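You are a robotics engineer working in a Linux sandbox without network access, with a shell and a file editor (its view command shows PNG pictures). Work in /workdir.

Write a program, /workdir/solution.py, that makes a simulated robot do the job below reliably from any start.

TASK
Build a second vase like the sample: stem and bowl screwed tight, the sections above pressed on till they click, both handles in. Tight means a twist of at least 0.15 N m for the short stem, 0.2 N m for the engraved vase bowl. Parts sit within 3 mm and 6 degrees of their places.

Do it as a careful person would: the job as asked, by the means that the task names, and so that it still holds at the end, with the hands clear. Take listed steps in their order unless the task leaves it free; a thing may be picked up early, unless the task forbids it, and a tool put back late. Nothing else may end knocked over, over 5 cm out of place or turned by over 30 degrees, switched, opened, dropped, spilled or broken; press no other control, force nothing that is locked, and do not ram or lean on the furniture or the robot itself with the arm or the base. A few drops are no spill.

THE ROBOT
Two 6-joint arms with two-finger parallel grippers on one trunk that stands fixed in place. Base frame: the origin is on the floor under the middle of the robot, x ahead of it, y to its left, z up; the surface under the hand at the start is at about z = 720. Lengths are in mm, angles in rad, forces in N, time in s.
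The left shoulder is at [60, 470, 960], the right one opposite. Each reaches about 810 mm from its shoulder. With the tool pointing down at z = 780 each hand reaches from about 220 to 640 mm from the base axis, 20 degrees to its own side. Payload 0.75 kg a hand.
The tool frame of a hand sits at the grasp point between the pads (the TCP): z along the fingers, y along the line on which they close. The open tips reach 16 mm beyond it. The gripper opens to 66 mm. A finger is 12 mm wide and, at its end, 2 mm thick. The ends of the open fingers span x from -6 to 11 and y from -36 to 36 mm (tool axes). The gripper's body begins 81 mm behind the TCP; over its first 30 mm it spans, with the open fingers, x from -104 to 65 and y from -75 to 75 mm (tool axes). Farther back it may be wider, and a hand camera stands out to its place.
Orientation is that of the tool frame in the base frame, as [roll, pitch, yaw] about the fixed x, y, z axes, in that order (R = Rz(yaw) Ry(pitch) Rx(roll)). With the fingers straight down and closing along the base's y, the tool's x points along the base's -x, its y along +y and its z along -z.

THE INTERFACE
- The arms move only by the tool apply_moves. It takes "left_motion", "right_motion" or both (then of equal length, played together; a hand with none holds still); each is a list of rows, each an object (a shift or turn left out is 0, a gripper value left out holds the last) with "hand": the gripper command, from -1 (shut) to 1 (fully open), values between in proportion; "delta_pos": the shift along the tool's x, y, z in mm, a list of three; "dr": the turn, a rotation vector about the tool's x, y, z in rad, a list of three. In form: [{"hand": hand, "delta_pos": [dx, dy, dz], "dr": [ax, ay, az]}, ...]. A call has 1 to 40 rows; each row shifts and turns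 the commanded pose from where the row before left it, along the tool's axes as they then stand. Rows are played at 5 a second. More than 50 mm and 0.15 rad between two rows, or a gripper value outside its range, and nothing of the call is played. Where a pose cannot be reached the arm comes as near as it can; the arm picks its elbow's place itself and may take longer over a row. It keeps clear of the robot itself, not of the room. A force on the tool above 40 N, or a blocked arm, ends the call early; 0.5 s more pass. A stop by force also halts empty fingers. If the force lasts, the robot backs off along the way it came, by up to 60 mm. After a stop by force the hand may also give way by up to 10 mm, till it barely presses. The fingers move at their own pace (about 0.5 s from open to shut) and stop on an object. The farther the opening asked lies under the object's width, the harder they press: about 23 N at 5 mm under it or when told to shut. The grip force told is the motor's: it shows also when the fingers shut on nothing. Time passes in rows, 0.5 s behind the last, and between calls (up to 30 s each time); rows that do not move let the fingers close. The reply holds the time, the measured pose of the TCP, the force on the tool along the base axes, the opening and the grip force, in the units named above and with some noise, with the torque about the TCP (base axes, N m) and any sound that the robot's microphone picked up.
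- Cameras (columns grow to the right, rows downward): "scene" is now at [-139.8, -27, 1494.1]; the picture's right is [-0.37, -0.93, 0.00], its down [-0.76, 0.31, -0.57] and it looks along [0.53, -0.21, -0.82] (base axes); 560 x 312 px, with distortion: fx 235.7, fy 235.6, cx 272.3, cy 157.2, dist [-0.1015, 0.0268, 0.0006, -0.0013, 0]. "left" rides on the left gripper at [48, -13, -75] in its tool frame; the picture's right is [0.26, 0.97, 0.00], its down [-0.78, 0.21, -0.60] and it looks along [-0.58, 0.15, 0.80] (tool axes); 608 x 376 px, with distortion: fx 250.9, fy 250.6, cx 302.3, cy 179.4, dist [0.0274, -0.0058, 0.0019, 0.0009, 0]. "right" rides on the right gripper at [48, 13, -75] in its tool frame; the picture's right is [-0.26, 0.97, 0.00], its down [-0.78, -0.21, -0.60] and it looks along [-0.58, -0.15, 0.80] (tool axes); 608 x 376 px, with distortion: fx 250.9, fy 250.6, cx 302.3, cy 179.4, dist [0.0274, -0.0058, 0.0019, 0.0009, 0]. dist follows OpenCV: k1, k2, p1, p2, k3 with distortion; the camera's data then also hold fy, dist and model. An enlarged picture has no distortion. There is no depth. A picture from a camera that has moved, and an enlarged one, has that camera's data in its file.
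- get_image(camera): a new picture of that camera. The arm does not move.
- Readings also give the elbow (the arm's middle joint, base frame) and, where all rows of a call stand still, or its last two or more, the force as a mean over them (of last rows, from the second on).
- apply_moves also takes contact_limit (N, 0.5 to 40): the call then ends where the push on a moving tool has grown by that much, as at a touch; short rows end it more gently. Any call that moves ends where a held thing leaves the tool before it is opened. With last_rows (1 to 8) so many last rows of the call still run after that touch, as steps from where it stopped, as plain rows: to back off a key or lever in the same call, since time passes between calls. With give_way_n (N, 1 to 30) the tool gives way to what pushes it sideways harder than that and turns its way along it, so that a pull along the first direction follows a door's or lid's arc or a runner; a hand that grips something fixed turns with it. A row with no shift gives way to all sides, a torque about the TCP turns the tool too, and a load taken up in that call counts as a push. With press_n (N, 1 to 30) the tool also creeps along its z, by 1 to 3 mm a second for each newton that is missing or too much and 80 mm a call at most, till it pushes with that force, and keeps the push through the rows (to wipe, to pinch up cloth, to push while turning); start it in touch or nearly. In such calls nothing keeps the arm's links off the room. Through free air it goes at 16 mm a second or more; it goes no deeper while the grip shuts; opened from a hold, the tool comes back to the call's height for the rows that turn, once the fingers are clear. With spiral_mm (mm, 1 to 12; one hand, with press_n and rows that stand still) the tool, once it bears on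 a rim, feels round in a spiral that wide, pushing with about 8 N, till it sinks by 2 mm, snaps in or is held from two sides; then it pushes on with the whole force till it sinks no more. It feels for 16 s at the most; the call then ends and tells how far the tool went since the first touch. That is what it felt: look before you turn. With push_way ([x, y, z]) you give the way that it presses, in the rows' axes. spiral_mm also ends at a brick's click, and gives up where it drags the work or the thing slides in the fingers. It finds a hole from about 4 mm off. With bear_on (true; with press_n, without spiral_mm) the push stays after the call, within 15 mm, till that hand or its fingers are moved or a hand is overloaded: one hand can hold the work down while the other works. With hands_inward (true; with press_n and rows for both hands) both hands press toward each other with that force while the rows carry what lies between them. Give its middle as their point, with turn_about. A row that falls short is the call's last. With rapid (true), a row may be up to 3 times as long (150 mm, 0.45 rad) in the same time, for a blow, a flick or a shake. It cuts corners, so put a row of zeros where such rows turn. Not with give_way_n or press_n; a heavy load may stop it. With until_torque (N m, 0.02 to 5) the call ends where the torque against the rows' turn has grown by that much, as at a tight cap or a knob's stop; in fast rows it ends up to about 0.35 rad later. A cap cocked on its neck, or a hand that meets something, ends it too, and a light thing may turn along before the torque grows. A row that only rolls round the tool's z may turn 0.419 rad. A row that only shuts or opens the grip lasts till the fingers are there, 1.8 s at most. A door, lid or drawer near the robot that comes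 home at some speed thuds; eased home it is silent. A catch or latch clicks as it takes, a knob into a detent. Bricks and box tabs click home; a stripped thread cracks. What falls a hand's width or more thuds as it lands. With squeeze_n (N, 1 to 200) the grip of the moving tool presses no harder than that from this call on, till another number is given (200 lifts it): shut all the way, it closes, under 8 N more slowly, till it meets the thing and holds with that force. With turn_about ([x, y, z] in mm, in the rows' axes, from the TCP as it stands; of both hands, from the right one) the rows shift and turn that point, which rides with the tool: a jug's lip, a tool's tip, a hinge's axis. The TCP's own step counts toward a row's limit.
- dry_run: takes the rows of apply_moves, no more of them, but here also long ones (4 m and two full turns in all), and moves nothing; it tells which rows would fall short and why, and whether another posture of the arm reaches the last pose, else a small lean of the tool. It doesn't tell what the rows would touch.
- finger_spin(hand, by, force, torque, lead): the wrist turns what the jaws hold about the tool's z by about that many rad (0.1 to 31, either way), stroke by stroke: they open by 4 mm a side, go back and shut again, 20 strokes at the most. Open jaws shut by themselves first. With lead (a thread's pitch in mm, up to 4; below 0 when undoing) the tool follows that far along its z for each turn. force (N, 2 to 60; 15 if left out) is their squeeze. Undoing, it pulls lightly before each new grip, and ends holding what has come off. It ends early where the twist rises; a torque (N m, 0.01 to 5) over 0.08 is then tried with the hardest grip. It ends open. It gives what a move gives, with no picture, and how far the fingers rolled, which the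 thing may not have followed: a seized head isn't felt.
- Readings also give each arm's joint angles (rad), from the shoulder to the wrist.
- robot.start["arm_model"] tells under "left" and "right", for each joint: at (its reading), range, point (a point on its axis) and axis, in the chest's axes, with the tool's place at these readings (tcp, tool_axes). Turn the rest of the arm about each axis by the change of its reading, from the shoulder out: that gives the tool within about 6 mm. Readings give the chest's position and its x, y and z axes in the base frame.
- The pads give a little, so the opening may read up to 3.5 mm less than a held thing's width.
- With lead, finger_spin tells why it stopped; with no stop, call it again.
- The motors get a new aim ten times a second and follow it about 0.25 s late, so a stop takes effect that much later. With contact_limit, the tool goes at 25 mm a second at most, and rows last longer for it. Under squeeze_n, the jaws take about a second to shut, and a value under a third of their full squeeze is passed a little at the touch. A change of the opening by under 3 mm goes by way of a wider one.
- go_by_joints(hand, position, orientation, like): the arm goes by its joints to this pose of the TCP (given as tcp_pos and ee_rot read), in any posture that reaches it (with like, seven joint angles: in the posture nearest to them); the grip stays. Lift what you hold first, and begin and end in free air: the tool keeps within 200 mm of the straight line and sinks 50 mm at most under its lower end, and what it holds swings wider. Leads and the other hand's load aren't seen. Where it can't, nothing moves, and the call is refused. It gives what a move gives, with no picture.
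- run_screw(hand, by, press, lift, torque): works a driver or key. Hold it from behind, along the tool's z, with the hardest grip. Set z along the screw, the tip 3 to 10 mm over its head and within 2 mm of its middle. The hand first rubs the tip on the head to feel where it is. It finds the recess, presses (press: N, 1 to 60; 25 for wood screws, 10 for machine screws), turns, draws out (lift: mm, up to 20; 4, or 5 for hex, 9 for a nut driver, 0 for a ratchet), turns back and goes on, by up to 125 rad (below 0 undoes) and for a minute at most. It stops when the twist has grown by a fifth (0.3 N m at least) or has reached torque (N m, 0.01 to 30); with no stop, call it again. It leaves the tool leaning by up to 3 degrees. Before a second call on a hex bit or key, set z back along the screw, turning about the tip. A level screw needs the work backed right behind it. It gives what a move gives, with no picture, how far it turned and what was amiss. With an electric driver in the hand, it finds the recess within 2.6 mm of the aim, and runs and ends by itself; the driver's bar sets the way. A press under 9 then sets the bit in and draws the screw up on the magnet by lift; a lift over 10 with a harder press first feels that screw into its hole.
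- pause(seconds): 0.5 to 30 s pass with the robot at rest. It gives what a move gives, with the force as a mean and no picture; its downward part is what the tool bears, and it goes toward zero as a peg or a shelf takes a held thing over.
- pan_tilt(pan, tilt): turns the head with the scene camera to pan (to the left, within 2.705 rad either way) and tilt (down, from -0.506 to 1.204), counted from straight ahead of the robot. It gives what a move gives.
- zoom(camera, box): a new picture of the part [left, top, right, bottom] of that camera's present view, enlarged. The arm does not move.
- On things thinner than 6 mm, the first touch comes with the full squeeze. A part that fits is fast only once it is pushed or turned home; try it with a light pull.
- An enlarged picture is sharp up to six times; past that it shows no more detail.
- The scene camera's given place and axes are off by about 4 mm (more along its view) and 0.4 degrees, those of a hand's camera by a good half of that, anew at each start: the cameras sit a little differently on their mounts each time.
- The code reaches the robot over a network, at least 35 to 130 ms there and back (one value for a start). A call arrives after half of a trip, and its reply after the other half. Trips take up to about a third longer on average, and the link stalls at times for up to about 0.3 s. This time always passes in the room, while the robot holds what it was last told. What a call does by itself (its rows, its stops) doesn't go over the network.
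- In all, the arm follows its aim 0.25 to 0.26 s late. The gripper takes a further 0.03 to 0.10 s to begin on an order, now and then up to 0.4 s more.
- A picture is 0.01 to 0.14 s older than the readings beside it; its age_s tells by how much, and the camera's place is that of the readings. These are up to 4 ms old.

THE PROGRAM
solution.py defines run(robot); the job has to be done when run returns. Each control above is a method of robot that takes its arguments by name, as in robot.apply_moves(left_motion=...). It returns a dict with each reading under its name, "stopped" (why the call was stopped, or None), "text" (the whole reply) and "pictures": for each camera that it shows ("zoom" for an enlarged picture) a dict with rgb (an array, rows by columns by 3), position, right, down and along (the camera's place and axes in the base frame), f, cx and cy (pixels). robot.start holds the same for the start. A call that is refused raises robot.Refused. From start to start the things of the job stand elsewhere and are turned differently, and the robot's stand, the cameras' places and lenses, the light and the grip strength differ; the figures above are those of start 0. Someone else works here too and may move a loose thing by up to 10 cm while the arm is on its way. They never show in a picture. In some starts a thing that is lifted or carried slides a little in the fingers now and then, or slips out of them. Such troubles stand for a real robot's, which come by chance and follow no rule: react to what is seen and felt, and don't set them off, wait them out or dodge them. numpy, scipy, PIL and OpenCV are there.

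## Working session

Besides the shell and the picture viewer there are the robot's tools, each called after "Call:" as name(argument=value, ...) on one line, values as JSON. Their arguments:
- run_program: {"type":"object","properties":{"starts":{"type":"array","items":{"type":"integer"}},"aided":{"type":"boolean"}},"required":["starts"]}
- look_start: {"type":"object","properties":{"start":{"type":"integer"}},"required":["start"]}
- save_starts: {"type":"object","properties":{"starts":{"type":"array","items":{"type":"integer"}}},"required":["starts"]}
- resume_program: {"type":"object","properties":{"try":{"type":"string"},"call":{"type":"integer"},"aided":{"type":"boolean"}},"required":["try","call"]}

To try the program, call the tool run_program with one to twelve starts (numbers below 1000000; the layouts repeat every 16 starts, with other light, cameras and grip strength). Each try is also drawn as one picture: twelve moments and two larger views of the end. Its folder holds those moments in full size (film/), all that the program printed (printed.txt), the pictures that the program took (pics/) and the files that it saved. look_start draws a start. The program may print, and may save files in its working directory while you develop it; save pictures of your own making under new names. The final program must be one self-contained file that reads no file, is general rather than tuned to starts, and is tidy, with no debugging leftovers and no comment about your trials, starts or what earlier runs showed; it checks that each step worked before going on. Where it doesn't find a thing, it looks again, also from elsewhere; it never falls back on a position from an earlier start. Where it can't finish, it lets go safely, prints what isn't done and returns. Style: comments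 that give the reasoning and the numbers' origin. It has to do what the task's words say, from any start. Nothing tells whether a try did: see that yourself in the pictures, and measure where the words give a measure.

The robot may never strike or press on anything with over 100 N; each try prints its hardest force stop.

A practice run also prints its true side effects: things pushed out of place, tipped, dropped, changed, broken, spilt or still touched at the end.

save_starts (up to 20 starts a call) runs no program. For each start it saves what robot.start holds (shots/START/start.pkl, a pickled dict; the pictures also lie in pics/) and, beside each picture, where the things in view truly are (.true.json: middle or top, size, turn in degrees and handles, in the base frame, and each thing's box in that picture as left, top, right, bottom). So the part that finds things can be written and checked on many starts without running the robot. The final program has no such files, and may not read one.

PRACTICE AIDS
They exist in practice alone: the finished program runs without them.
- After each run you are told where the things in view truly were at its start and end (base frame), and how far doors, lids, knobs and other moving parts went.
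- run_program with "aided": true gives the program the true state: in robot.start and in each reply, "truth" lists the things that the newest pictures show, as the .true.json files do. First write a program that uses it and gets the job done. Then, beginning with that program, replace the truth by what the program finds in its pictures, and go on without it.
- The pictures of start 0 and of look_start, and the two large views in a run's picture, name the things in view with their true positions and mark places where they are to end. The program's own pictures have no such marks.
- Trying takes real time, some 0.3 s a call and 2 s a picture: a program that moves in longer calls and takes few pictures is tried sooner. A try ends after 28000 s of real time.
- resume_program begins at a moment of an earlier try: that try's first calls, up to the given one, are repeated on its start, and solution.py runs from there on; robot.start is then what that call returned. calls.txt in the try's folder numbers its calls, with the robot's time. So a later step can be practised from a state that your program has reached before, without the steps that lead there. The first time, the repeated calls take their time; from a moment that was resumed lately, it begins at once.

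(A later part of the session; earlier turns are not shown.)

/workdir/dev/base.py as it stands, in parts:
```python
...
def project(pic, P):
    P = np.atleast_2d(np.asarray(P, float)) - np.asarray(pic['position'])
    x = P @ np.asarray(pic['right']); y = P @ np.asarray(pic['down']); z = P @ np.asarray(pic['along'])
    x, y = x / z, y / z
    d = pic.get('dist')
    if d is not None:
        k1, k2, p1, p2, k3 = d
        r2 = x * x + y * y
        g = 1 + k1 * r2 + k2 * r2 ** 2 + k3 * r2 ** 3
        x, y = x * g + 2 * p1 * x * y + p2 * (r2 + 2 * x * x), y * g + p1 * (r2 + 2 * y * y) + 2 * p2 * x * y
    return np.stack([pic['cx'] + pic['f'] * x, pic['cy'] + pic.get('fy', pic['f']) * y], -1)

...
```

View /workdir/pics/m.png

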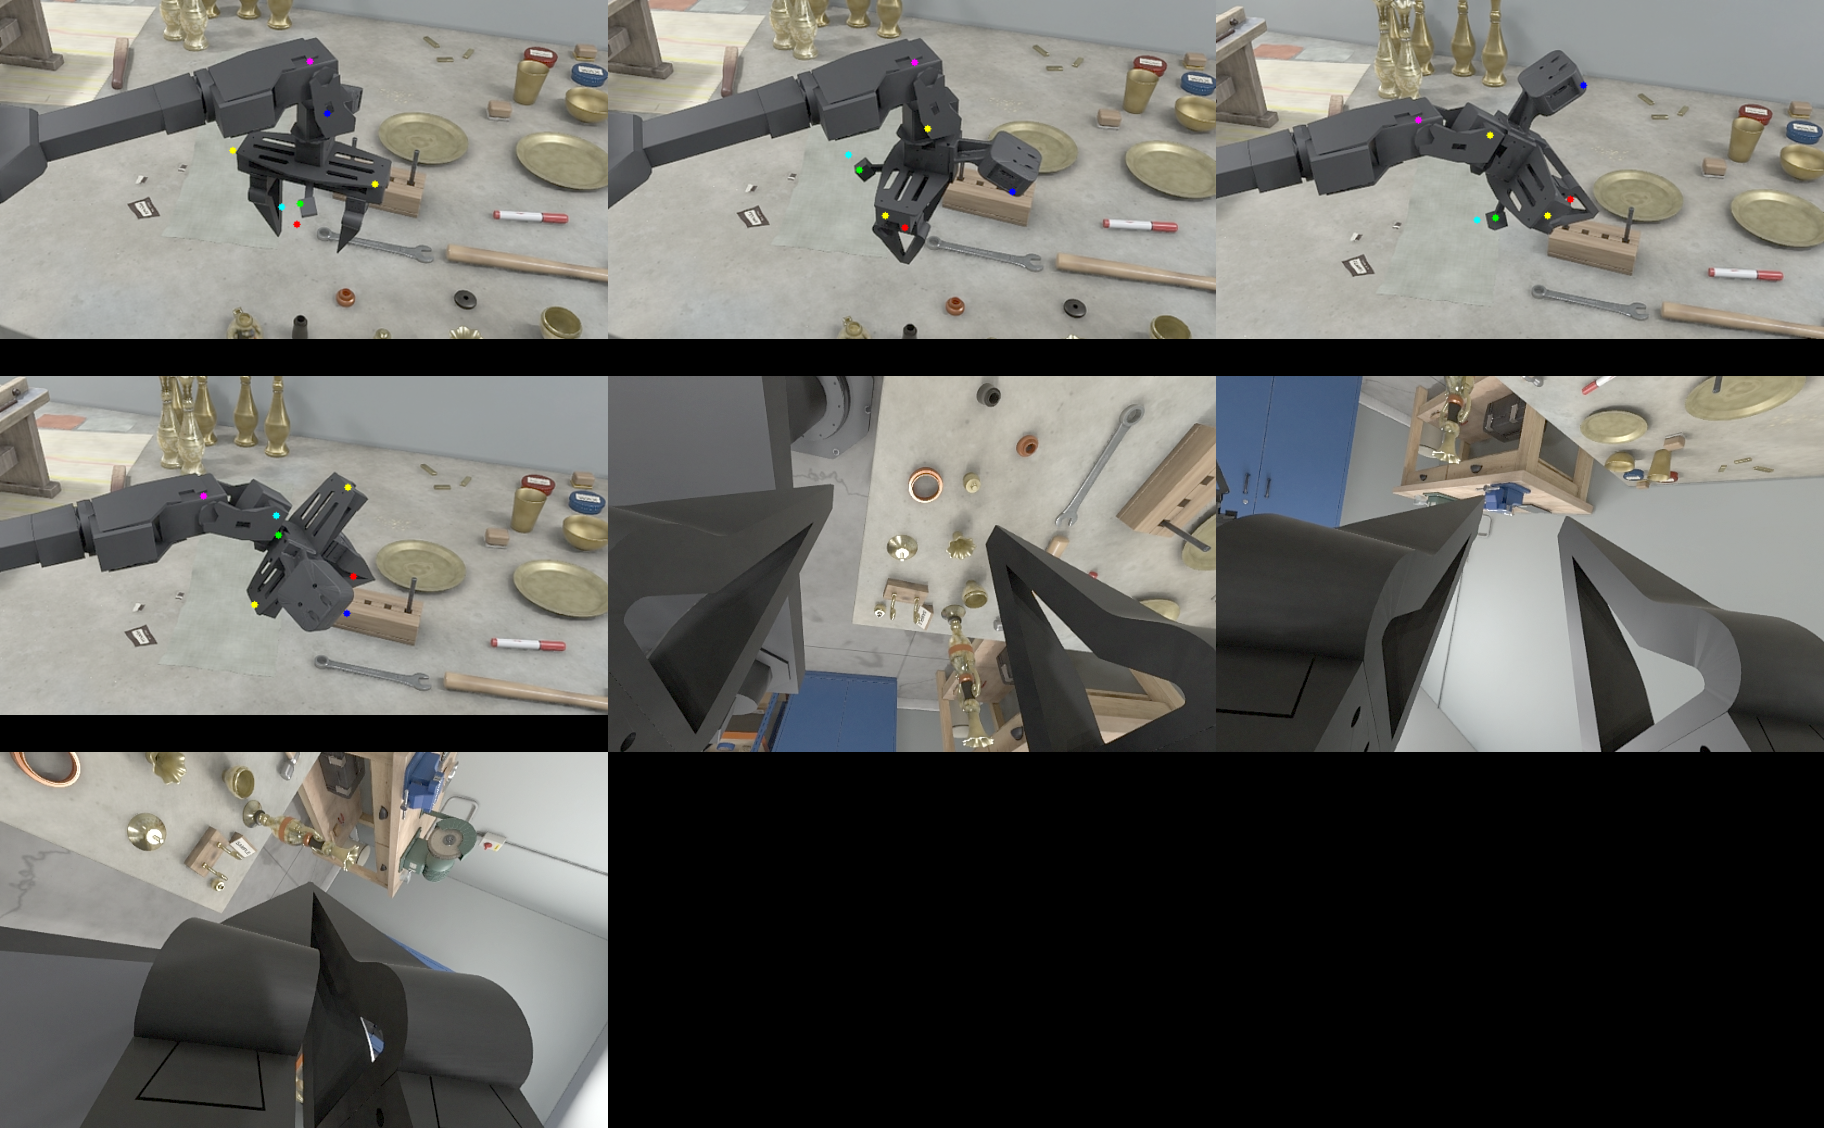

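```bash
cd /workdir; cat > dev/rect.py <<'EOF'
import json,sys,cv2,numpy as np
sys.path.insert(0,'dev')
from base import *
def load(f):
    p=json.load(open(f+'.json')); p['rgb']=cv2.imread(f+'.png')[:,:,::-1].copy(); return p
def ray(p,uv):
    v=np.array(p['along'])+np.array(p['right'])*(uv[0]-p['cx'])/p['f']+np.array(p['down'])*(uv[1]-p['cy'])/p['f']; return v/np.linalg.norm(v)
def rect(p,A,B,z0,z1,S=8,W=60):
    # rotate the camera so that the picture line A-B lies in the plane through the axis
    C=np.array(p['position']); X=np.array([605,-315,0.])
    n=np.cross(ray(p,A),ray(p,B)); n/=np.linalg.norm(n)
    u=np.cross([0,0,1],X-C); u/=np.linalg.norm(u)
    if n@u<0:n=-n
    Q=Rot.align_vectors([u],[n])[0].as_matrix()
    q=dict(p); 
    for k in('right','down','along'): q[k]=Q@np.array(p[k])
    rr,zz=np.meshgrid(np.arange(-W,W,1/S),np.arange(z1,z0,-1/S))
    P=X+rr[...,None]*u+zz[...,None]*np.array([0,0,1.])
    uv=project(q,P.reshape(-1,3)).reshape(*rr.shape,2).astype(np.float32)
    im=cv2.remap(p['rgb'][:,:,::-1].copy(),uv[...,0],uv[...,1],cv2.INTER_CUBIC)
    for z in range(int(z0//5*5+5),int(z1),5):
        y=int((z1-z)*S); cv2.line(im,(0,y),(12 if z%10 else 30,y),(0,255,255),1)
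        if z%10==0: cv2.putText(im,str(z-720),(32,y+4),0,0.4,(0,255,255),1)
        for r in range(-W+10,W,5): cv2.circle(im,(int((r+W)*S),y),1,(0,255,0) if r%10==0 and z%10==0 else (255,0,0),-1)
    print(C,np.degrees(Rot.from_matrix(Q).as_rotvec()))
    return im
D='runs/004_start0/pics/'
a=rect(load(D+'009_zoom'),(280,10),(355,350),860,975,7)
b=rect(load(D+'010_zoom'),(283,10),(358,335),915,1030,7)
c=rect(load(D+'014_zoom'),(266,10),(333,340),750,865,7)
d=rect(load(D+'013_zoom'),(283,40),(352,340),720,835,7)
cv2.imwrite('pics/m.png',np.vstack([np.hstack([a,b]),np.hstack([c,d])]))
EOF
python3 dev/rect.py
```

```text
[ 360.7 -311.   951.1] [ 3.40624108e-02 -5.57714462e-04 -9.06115274e-01]
[ 360.6 -311.1  950.9] [ 0.62777552 -0.01001769 -1.10834843]
[ 361.  -310.1  886.2] [-0.43052248  0.00864574  0.37613437]
[ 361.  -310.3  886.1] [ 1.00458379 -0.01935059 -0.42414343]
```

View /workdir/pics/m.png

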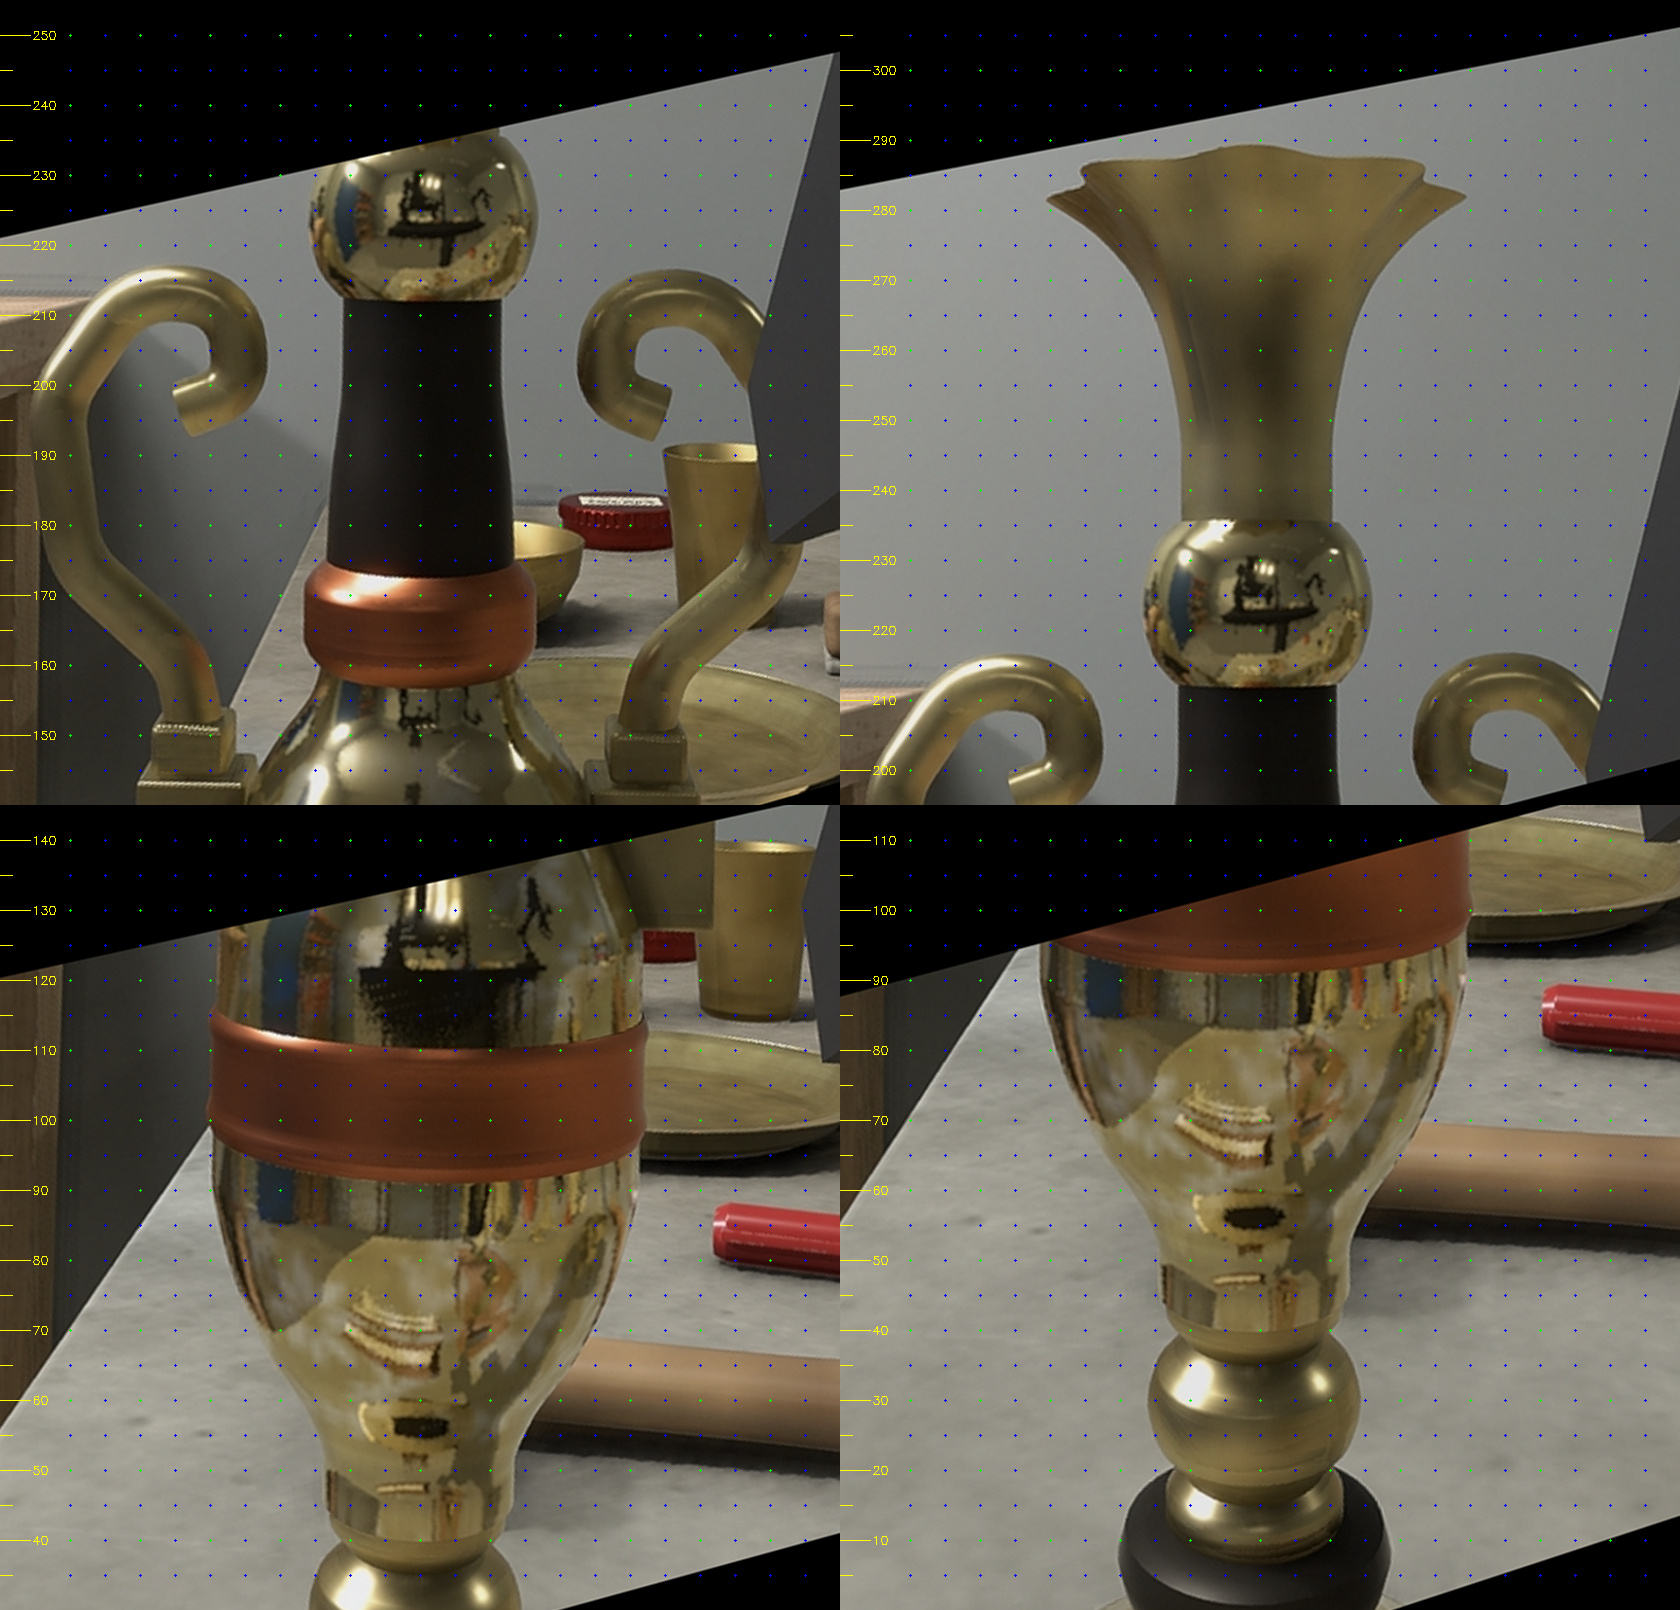

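```bash
mkdir -p /workdir/src; cd /workdir; cat > src/a_geom.py <<'EOF'
import math

import cv2
import numpy as np
from scipy.interpolate import PchipInterpolator
from scipy.spatial import ConvexHull
from scipy.spatial.transform import Rotation

TABLE = 720.0
UP = np.array([0.0, 0.0, 1.0])
DOWN = np.diag([-1.0, 1.0, -1.0])       # tool axes with the fingers straight down


# ---------------------------------------------------------------- geometry

def vec(*values):
    return np.array(values, float)


def norm(v):
    return float(np.linalg.norm(v))


def unit(v):
    return v / np.maximum(np.linalg.norm(v, axis=-1, keepdims=True), 1e-9)


def rot(v):
    return cv2.Rodrigues(np.array(v, float))[0]


def rotvec(R):
    return Rotation.from_matrix(R).as_rotvec()


def wrap(angle, period=2 * math.pi):
    return (angle + period / 2) % period - period / 2


def frame(p=(0, 0, 0), R=np.eye(3)):
    T = np.eye(4)
    T[:3, :3], T[:3, 3] = R, p
    return T


def inverse(T):
    return frame(-T[:3, :3].T @ T[:3, 3], T[:3, :3].T)


def apply(T, P):
    return np.asarray(P, float) @ T[:3, :3].T + T[:3, 3]


def shifted(T, by):
    return frame(by) @ T


def twist(x, centre):
    """The motion that shifts `centre` by x[:3] and turns about it by x[3:]."""
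    R = rot(x[3:])
    return frame(centre + x[:3] - R @ centre, R)


def difference(A, B):
    """Shift and turn (base axes) that take pose B to pose A."""
    return np.r_[A[:3, 3] - B[:3, 3], rotvec(A[:3, :3] @ B[:3, :3].T)]


def swing(a, b):
    """The shortest turn from direction a to direction b, as a rotation vector."""
    axis = np.cross(unit(a), unit(b))
    return unit(axis) * math.atan2(norm(axis), unit(a) @ unit(b))


def heading(v):
    return math.atan2(v[1], v[0])
EOF
cat > dev/arm0.py <<'EOF'

JOINTS = [0, 1, 3, 4, 5, 6]
class Chain:
    def __init__(self, start, hand):
        model = start['arm_model'][hand]
        chest = frame(start['chest position'], Rotation.from_matrix(np.transpose(start['chest axes'])).as_matrix())
        self.at = np.array(model['at'])[JOINTS]
        self.range = np.array(model['range'])[JOINTS]
        self.points = apply(chest, np.array(model['point'])[JOINTS])
        self.axes = unit(np.array(model['axis'])[JOINTS] @ chest[:3, :3].T)
        self.tool = chest @ frame(model['tcp'], Rotation.from_matrix(np.transpose(model['tool_axes'])).as_matrix())
        self.shoulder = self.points[1]
    def links(self, q):
        T, points, axes = np.eye(4), np.empty((6, 3)), np.empty((6, 3))
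        for i in range(6):
            points[i], axes[i] = apply(T, self.points[i]), T[:3, :3] @ self.axes[i]
            R = rot(self.axes[i] * (q[i] - self.at[i]))
            T = T @ frame(self.points[i] - R @ self.points[i], R)
        return T @ self.tool, points, axes
    def pose(self, q): return self.links(q)[0]
    def jacobian(self, q):
        T, points, axes = self.links(q)
        return T, np.vstack([np.cross(axes, T[:3, 3] - points).T, axes.T])
    def solve(self, T, q):
        q = np.array(q, float)
        for _ in range(40):
            now, J = self.jacobian(q)
            e = difference(T, now)
            if norm(e[:3]) < 0.01 and norm(e[3:]) < 5e-5: return q
            step = np.linalg.lstsq(J, e, rcond=None)[0]
            q += step * min(1.0, 0.4 / np.abs(step).max())
        return None
    def seed(self, T):
        w = T[:3, 3] - 200 * T[:3, 2] - self.shoulder
        a = heading(w) * self.axes[0][2]
        d = min(norm(w), 600); el = math.atan2(math.hypot(w[0], w[1]), w[2])
        h = math.acos(d / 606)
        q = vec(a, el - h - 0.197, 2 * h + 0.197, 0, 0, 0)
        q[4] = math.acos(T[2, 2]) - q[1] - q[2]
        R = self.pose(q)[:3, :3]; x = R.T @ T[:3, 0]
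        q[5] = math.atan2(x[1], x[0]) * np.sign(self.axes[5] @ self.tool[:3, 2])
        return q

def read_pose(r, hand):
    return frame(r[hand + '_tcp_pos'], Rotation.from_euler('xyz', r[hand + '_ee_rot']).as_matrix())

class Arm0:
    def __init__(s, robot, hand):
        s.robot, s.hand, s.chain = robot, hand, Chain(robot.start, hand)
        s.take(robot.start); s.sync()
    def take(s, r):
        s.r = r; s.read = read_pose(r, s.hand)
        q = np.array(r[s.hand + '_joint angles'])[JOINTS]
        s.q = s.chain.solve(s.read, q)
        if s.q is None: s.q = q
        return r
    def sync(s):
        s.aim = s.q.copy(); T = s.chain.pose(s.aim)
        return s.take(s.robot.go_by_joints(hand=s.hand, position=T[:3, 3].tolist(), orientation=Rotation.from_matrix(T[:3, :3]).as_euler('xyz').tolist(), like=np.insert(s.aim, 2, 0).tolist()))
    def play(s, qs, grip=None, **kw):
        T = s.chain.pose(s.aim); rows = []
        for q in qs:
            N = s.chain.pose(q); D = inverse(T) @ N
            rows.append({'delta_pos': D[:3, 3].tolist(), 'dr': rotvec(D[:3, :3]).tolist()}); T = N
            if grip is not None: rows[-1]['hand'] = grip
        s.aim = np.array(qs[-1])
        for i in range(0, len(rows), 40): s.take(s.robot.apply_moves(**{s.hand + '_motion': rows[i:i + 40]}, **kw))
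        return s.r
    def to(s, q, step=35., n=None, rest=0, **kw):
        if n is None:
            Ts = [s.chain.pose(s.aim + (q - s.aim) * t) for t in np.linspace(0, 1, 11)]
            d = np.array([difference(a, b) for a, b in zip(Ts, Ts[1:])])
            n = int(10 * max(np.linalg.norm(d[:, :3], axis=1).max() / step, np.linalg.norm(d[:, 3:], axis=1).max() / 0.13)) + 1
        return s.play([s.aim + (q - s.aim) * (i + 1) / n for i in range(n)] + [q] * rest, **kw)
    def ik(s, T): return s.chain.solve(T, s.chain.seed(T))
    def lean(s, P, lean, turn=0.):
        return frame(P, rot(UP * heading(np.array(P) - s.chain.shoulder)) @ rot([0, -lean, 0]) @ DOWN @ rot([0, 0, turn]))
import pickle
def readings(r): return {k: v for k, v in r.items() if k not in ('pictures', 'arm_model')}
STD = ('time_s', 'left_', 'right_', 'chest', 'head pan')
def extra(r): return ' | '.join(l for l in r['text'].split('\n') if not l.startswith(STD) and 'joints allow' not in l)
EOF
cat src/a_geom.py dev/arm0.py > solution.py; cat >> solution.py <<'EOF'

def run(robot):
    rec = []
    arms = {h: Arm0(robot, h) for h in ('left', 'right')}
    truth = robot.start['truth']
    T = {t['name']: np.array(t['centre']) for t in truth}
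    print(robot.dry_run(left_motion=[{'delta_pos': [0, 0, 1]}])['text'][:600])
    for h, a in arms.items():
        print(h, a.r['time_s'], np.round((a.q - a.aim) * 1000), extra(a.r))
        a.to(a.ik(a.lean([330, 450 if h == 'left' else -450, 1080], 0.1)))
    robot.pan_tilt(pan=0.1, tilt=0.95)
    r = robot.get_image(camera='scene'); rec.append(dict(kind='scene', pic=r['pictures']['scene'], truth=truth, start=readings(robot.start), model=robot.start['arm_model']))
    rng = np.random.default_rng(1)
    parts = np.array([c for n, c in T.items() if n not in ('spanner', 'sample sign', 'handle block', 'sample vase', 'scroll handle')])
    mid = parts.mean(0)
    a = arms['left']; k = 0; home = a.aim.copy()
    while k < 26:
        P = vec(mid[0] + rng.uniform(-170, 60), mid[1] + rng.uniform(-90, 200), rng.uniform(850, 1020))
        if norm((P - T['sample vase'])[:2]) < 260: continue
        pose = a.lean(P, rng.uniform(-0.15, 0.6), rng.uniform(-1.5, 1.5) * (k % 2))
        if k % 3 == 0: pose[:3, :3] = pose[:3, :3] @ rot([rng.uniform(-0.4, 0.4), 0, 0])
        q = a.ik(pose)
        if q is None or q[4] < 0.35 or q[2] < 0.5 or q[2] > 2.6: continue
        cam = apply(pose, [48, -13, -75]); look = pose[:3, :3] @ vec(-0.4, 0.1, 0.91)
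        if (unit(parts - cam) @ look > 0.9).sum() < 3: continue
        a.to(q, rest=2); k += 1
        r = robot.get_image(camera='left')
        rec.append(dict(kind='wide', hand='left', pic=r['pictures']['left'], r=readings(a.r), aim=a.aim.copy(), q=a.q.copy()))
        if k in (4, 9):
            base = a.aim.copy()
            for j in range(6):
                for sg in (1, -1):
                    dq = np.zeros(6); dq[j] = sg * 0.04
                    a.to(base + dq); a.to(base, rest=2)
                    r = robot.get_image(camera='left')
                    rec.append(dict(kind='play', hand='left', joint=j, sign=sg, pic=r['pictures']['left'], r=readings(a.r), aim=a.aim.copy(), q=a.q.copy()))
    a.to(home)
    pickle.dump(rec, open('rec.pkl', 'wb'))
EOF
python3 - <<'EOF'
import pickle,sys
sys.path.insert(0,'/workdir')
from solution import *
st=pickle.load(open('/workdir/shots/0/start.pkl','rb'))
for h in('left','right'):
    c=Chain(st,h); T=c.pose(c.at+[0.1,0.2,-0.1,0,0.1,0.5]); print(c.at+[0.1,0.2,-0.1,0,0.1,0.5],c.seed(T),c.solve(T,c.seed(T)))
EOF
```

```text
[9.93430e-01 4.28640e-01 1.24774e+00 1.05000e-03 1.68808e+00 1.38890e+00] [0.99378979 0.42169802 1.24866205 0.         1.24835775 1.40667844] [9.93430015e-01 4.28637549e-01 1.24774418e+00 1.05000282e-03
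 1.68807827e+00 1.38890003e+00]
[1.00757e+00 4.91120e-01 1.18997e+00 1.05000e-03 1.68354e+00 1.40164e+00] [1.00754763 0.48437498 1.19107074 0.         1.24320715 1.41786676] [1.00757001e+00 4.91117602e-01 1.18997422e+00 1.05000288e-03
 1.68353818e+00 1.40164003e+00]
```

Call:
run_program(starts=[8], aided=true)

```text
start 8: the program ran to its end; ended at 127 s after 132 calls; force stops 0; side effects: none; picture: runs/008_start8/film.png
truly, at the start (base frame, mm): vase foot middle [487.0, 88.0, 741.0], turned 175.0 degrees; black foot bead middle [445.0, -11.0, 725.0], turned 63.0 degrees; scroll handle middle [400.0, -97.0, 773.0], turned -89.0 degrees; scroll handle middle [344.0, -99.0, 773.0], turned -89.0 degrees; short stem middle [318.0, 49.0, 740.0], turned 122.0 degrees; engraved vase bowl middle [580.0, 238.0, 748.0], turned 124.0 degrees; copper band middle [377.0, 254.0, 731.0], turned -149.0 degrees; lugged shoulder middle [464.0, 341.0, 745.0], turned 2.0 degrees; copper collar middle [507.0, 253.0, 730.0], turned 3.0 degrees; black neck middle [558.0, 313.0, 741.0], turned -14.0 degrees; round knop middle [412.0, 135.0, 734.0], turned -158.0 degrees; fluted mouth middle [447.0, 442.0, 743.0], turned -94.0 degrees; handle block middle [372.0, -91.0, 732.0], turned 1.0 degrees; sample vase middle [555.0, -165.0, 864.0], turned -90.0 degrees; spanner middle [670.0, 250.0, 725.0], turned -85.0 degrees; sample sign middle [475.0, -185.0, 733.0], turned -90.0 degrees
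truly, at the end (base frame, mm): vase foot middle [487.0, 88.0, 741.0], turned 175.0 degrees; black foot bead middle [445.0, -11.0, 725.0], turned 63.0 degrees; scroll handle middle [400.0, -97.0, 773.0], turned -89.0 degrees; scroll handle middle [344.0, -99.0, 773.0], turned -89.0 degrees; short stem middle [318.0, 49.0, 740.0], turned 122.0 degrees; engraved vase bowl middle [580.0, 238.0, 748.0], turned 124.0 degrees; copper band middle [377.0, 254.0, 731.0], turned -149.0 degrees; lugged shoulder middle [464.0, 341.0, 745.0], turned 2.0 degrees; copper collar middle [507.0, 253.0, 730.0], turned 3.0 degrees; black neck middle [558.0, 313.0, 741.0], turned -14.0 degrees; round knop middle [412.0, 135.0, 734.0], turned -158.0 degrees; fluted mouth middle [447.0, 442.0, 743.0], turned -94.0 degrees; sample vase middle [555.0, -165.0, 864.0], turned -90.0 degrees
every row is in reach
left 0.8 [ 0.  7.  1. -1.  1.  0.] 
right 1.6 [-0. 10. -2.  1.  0. -0.]
```

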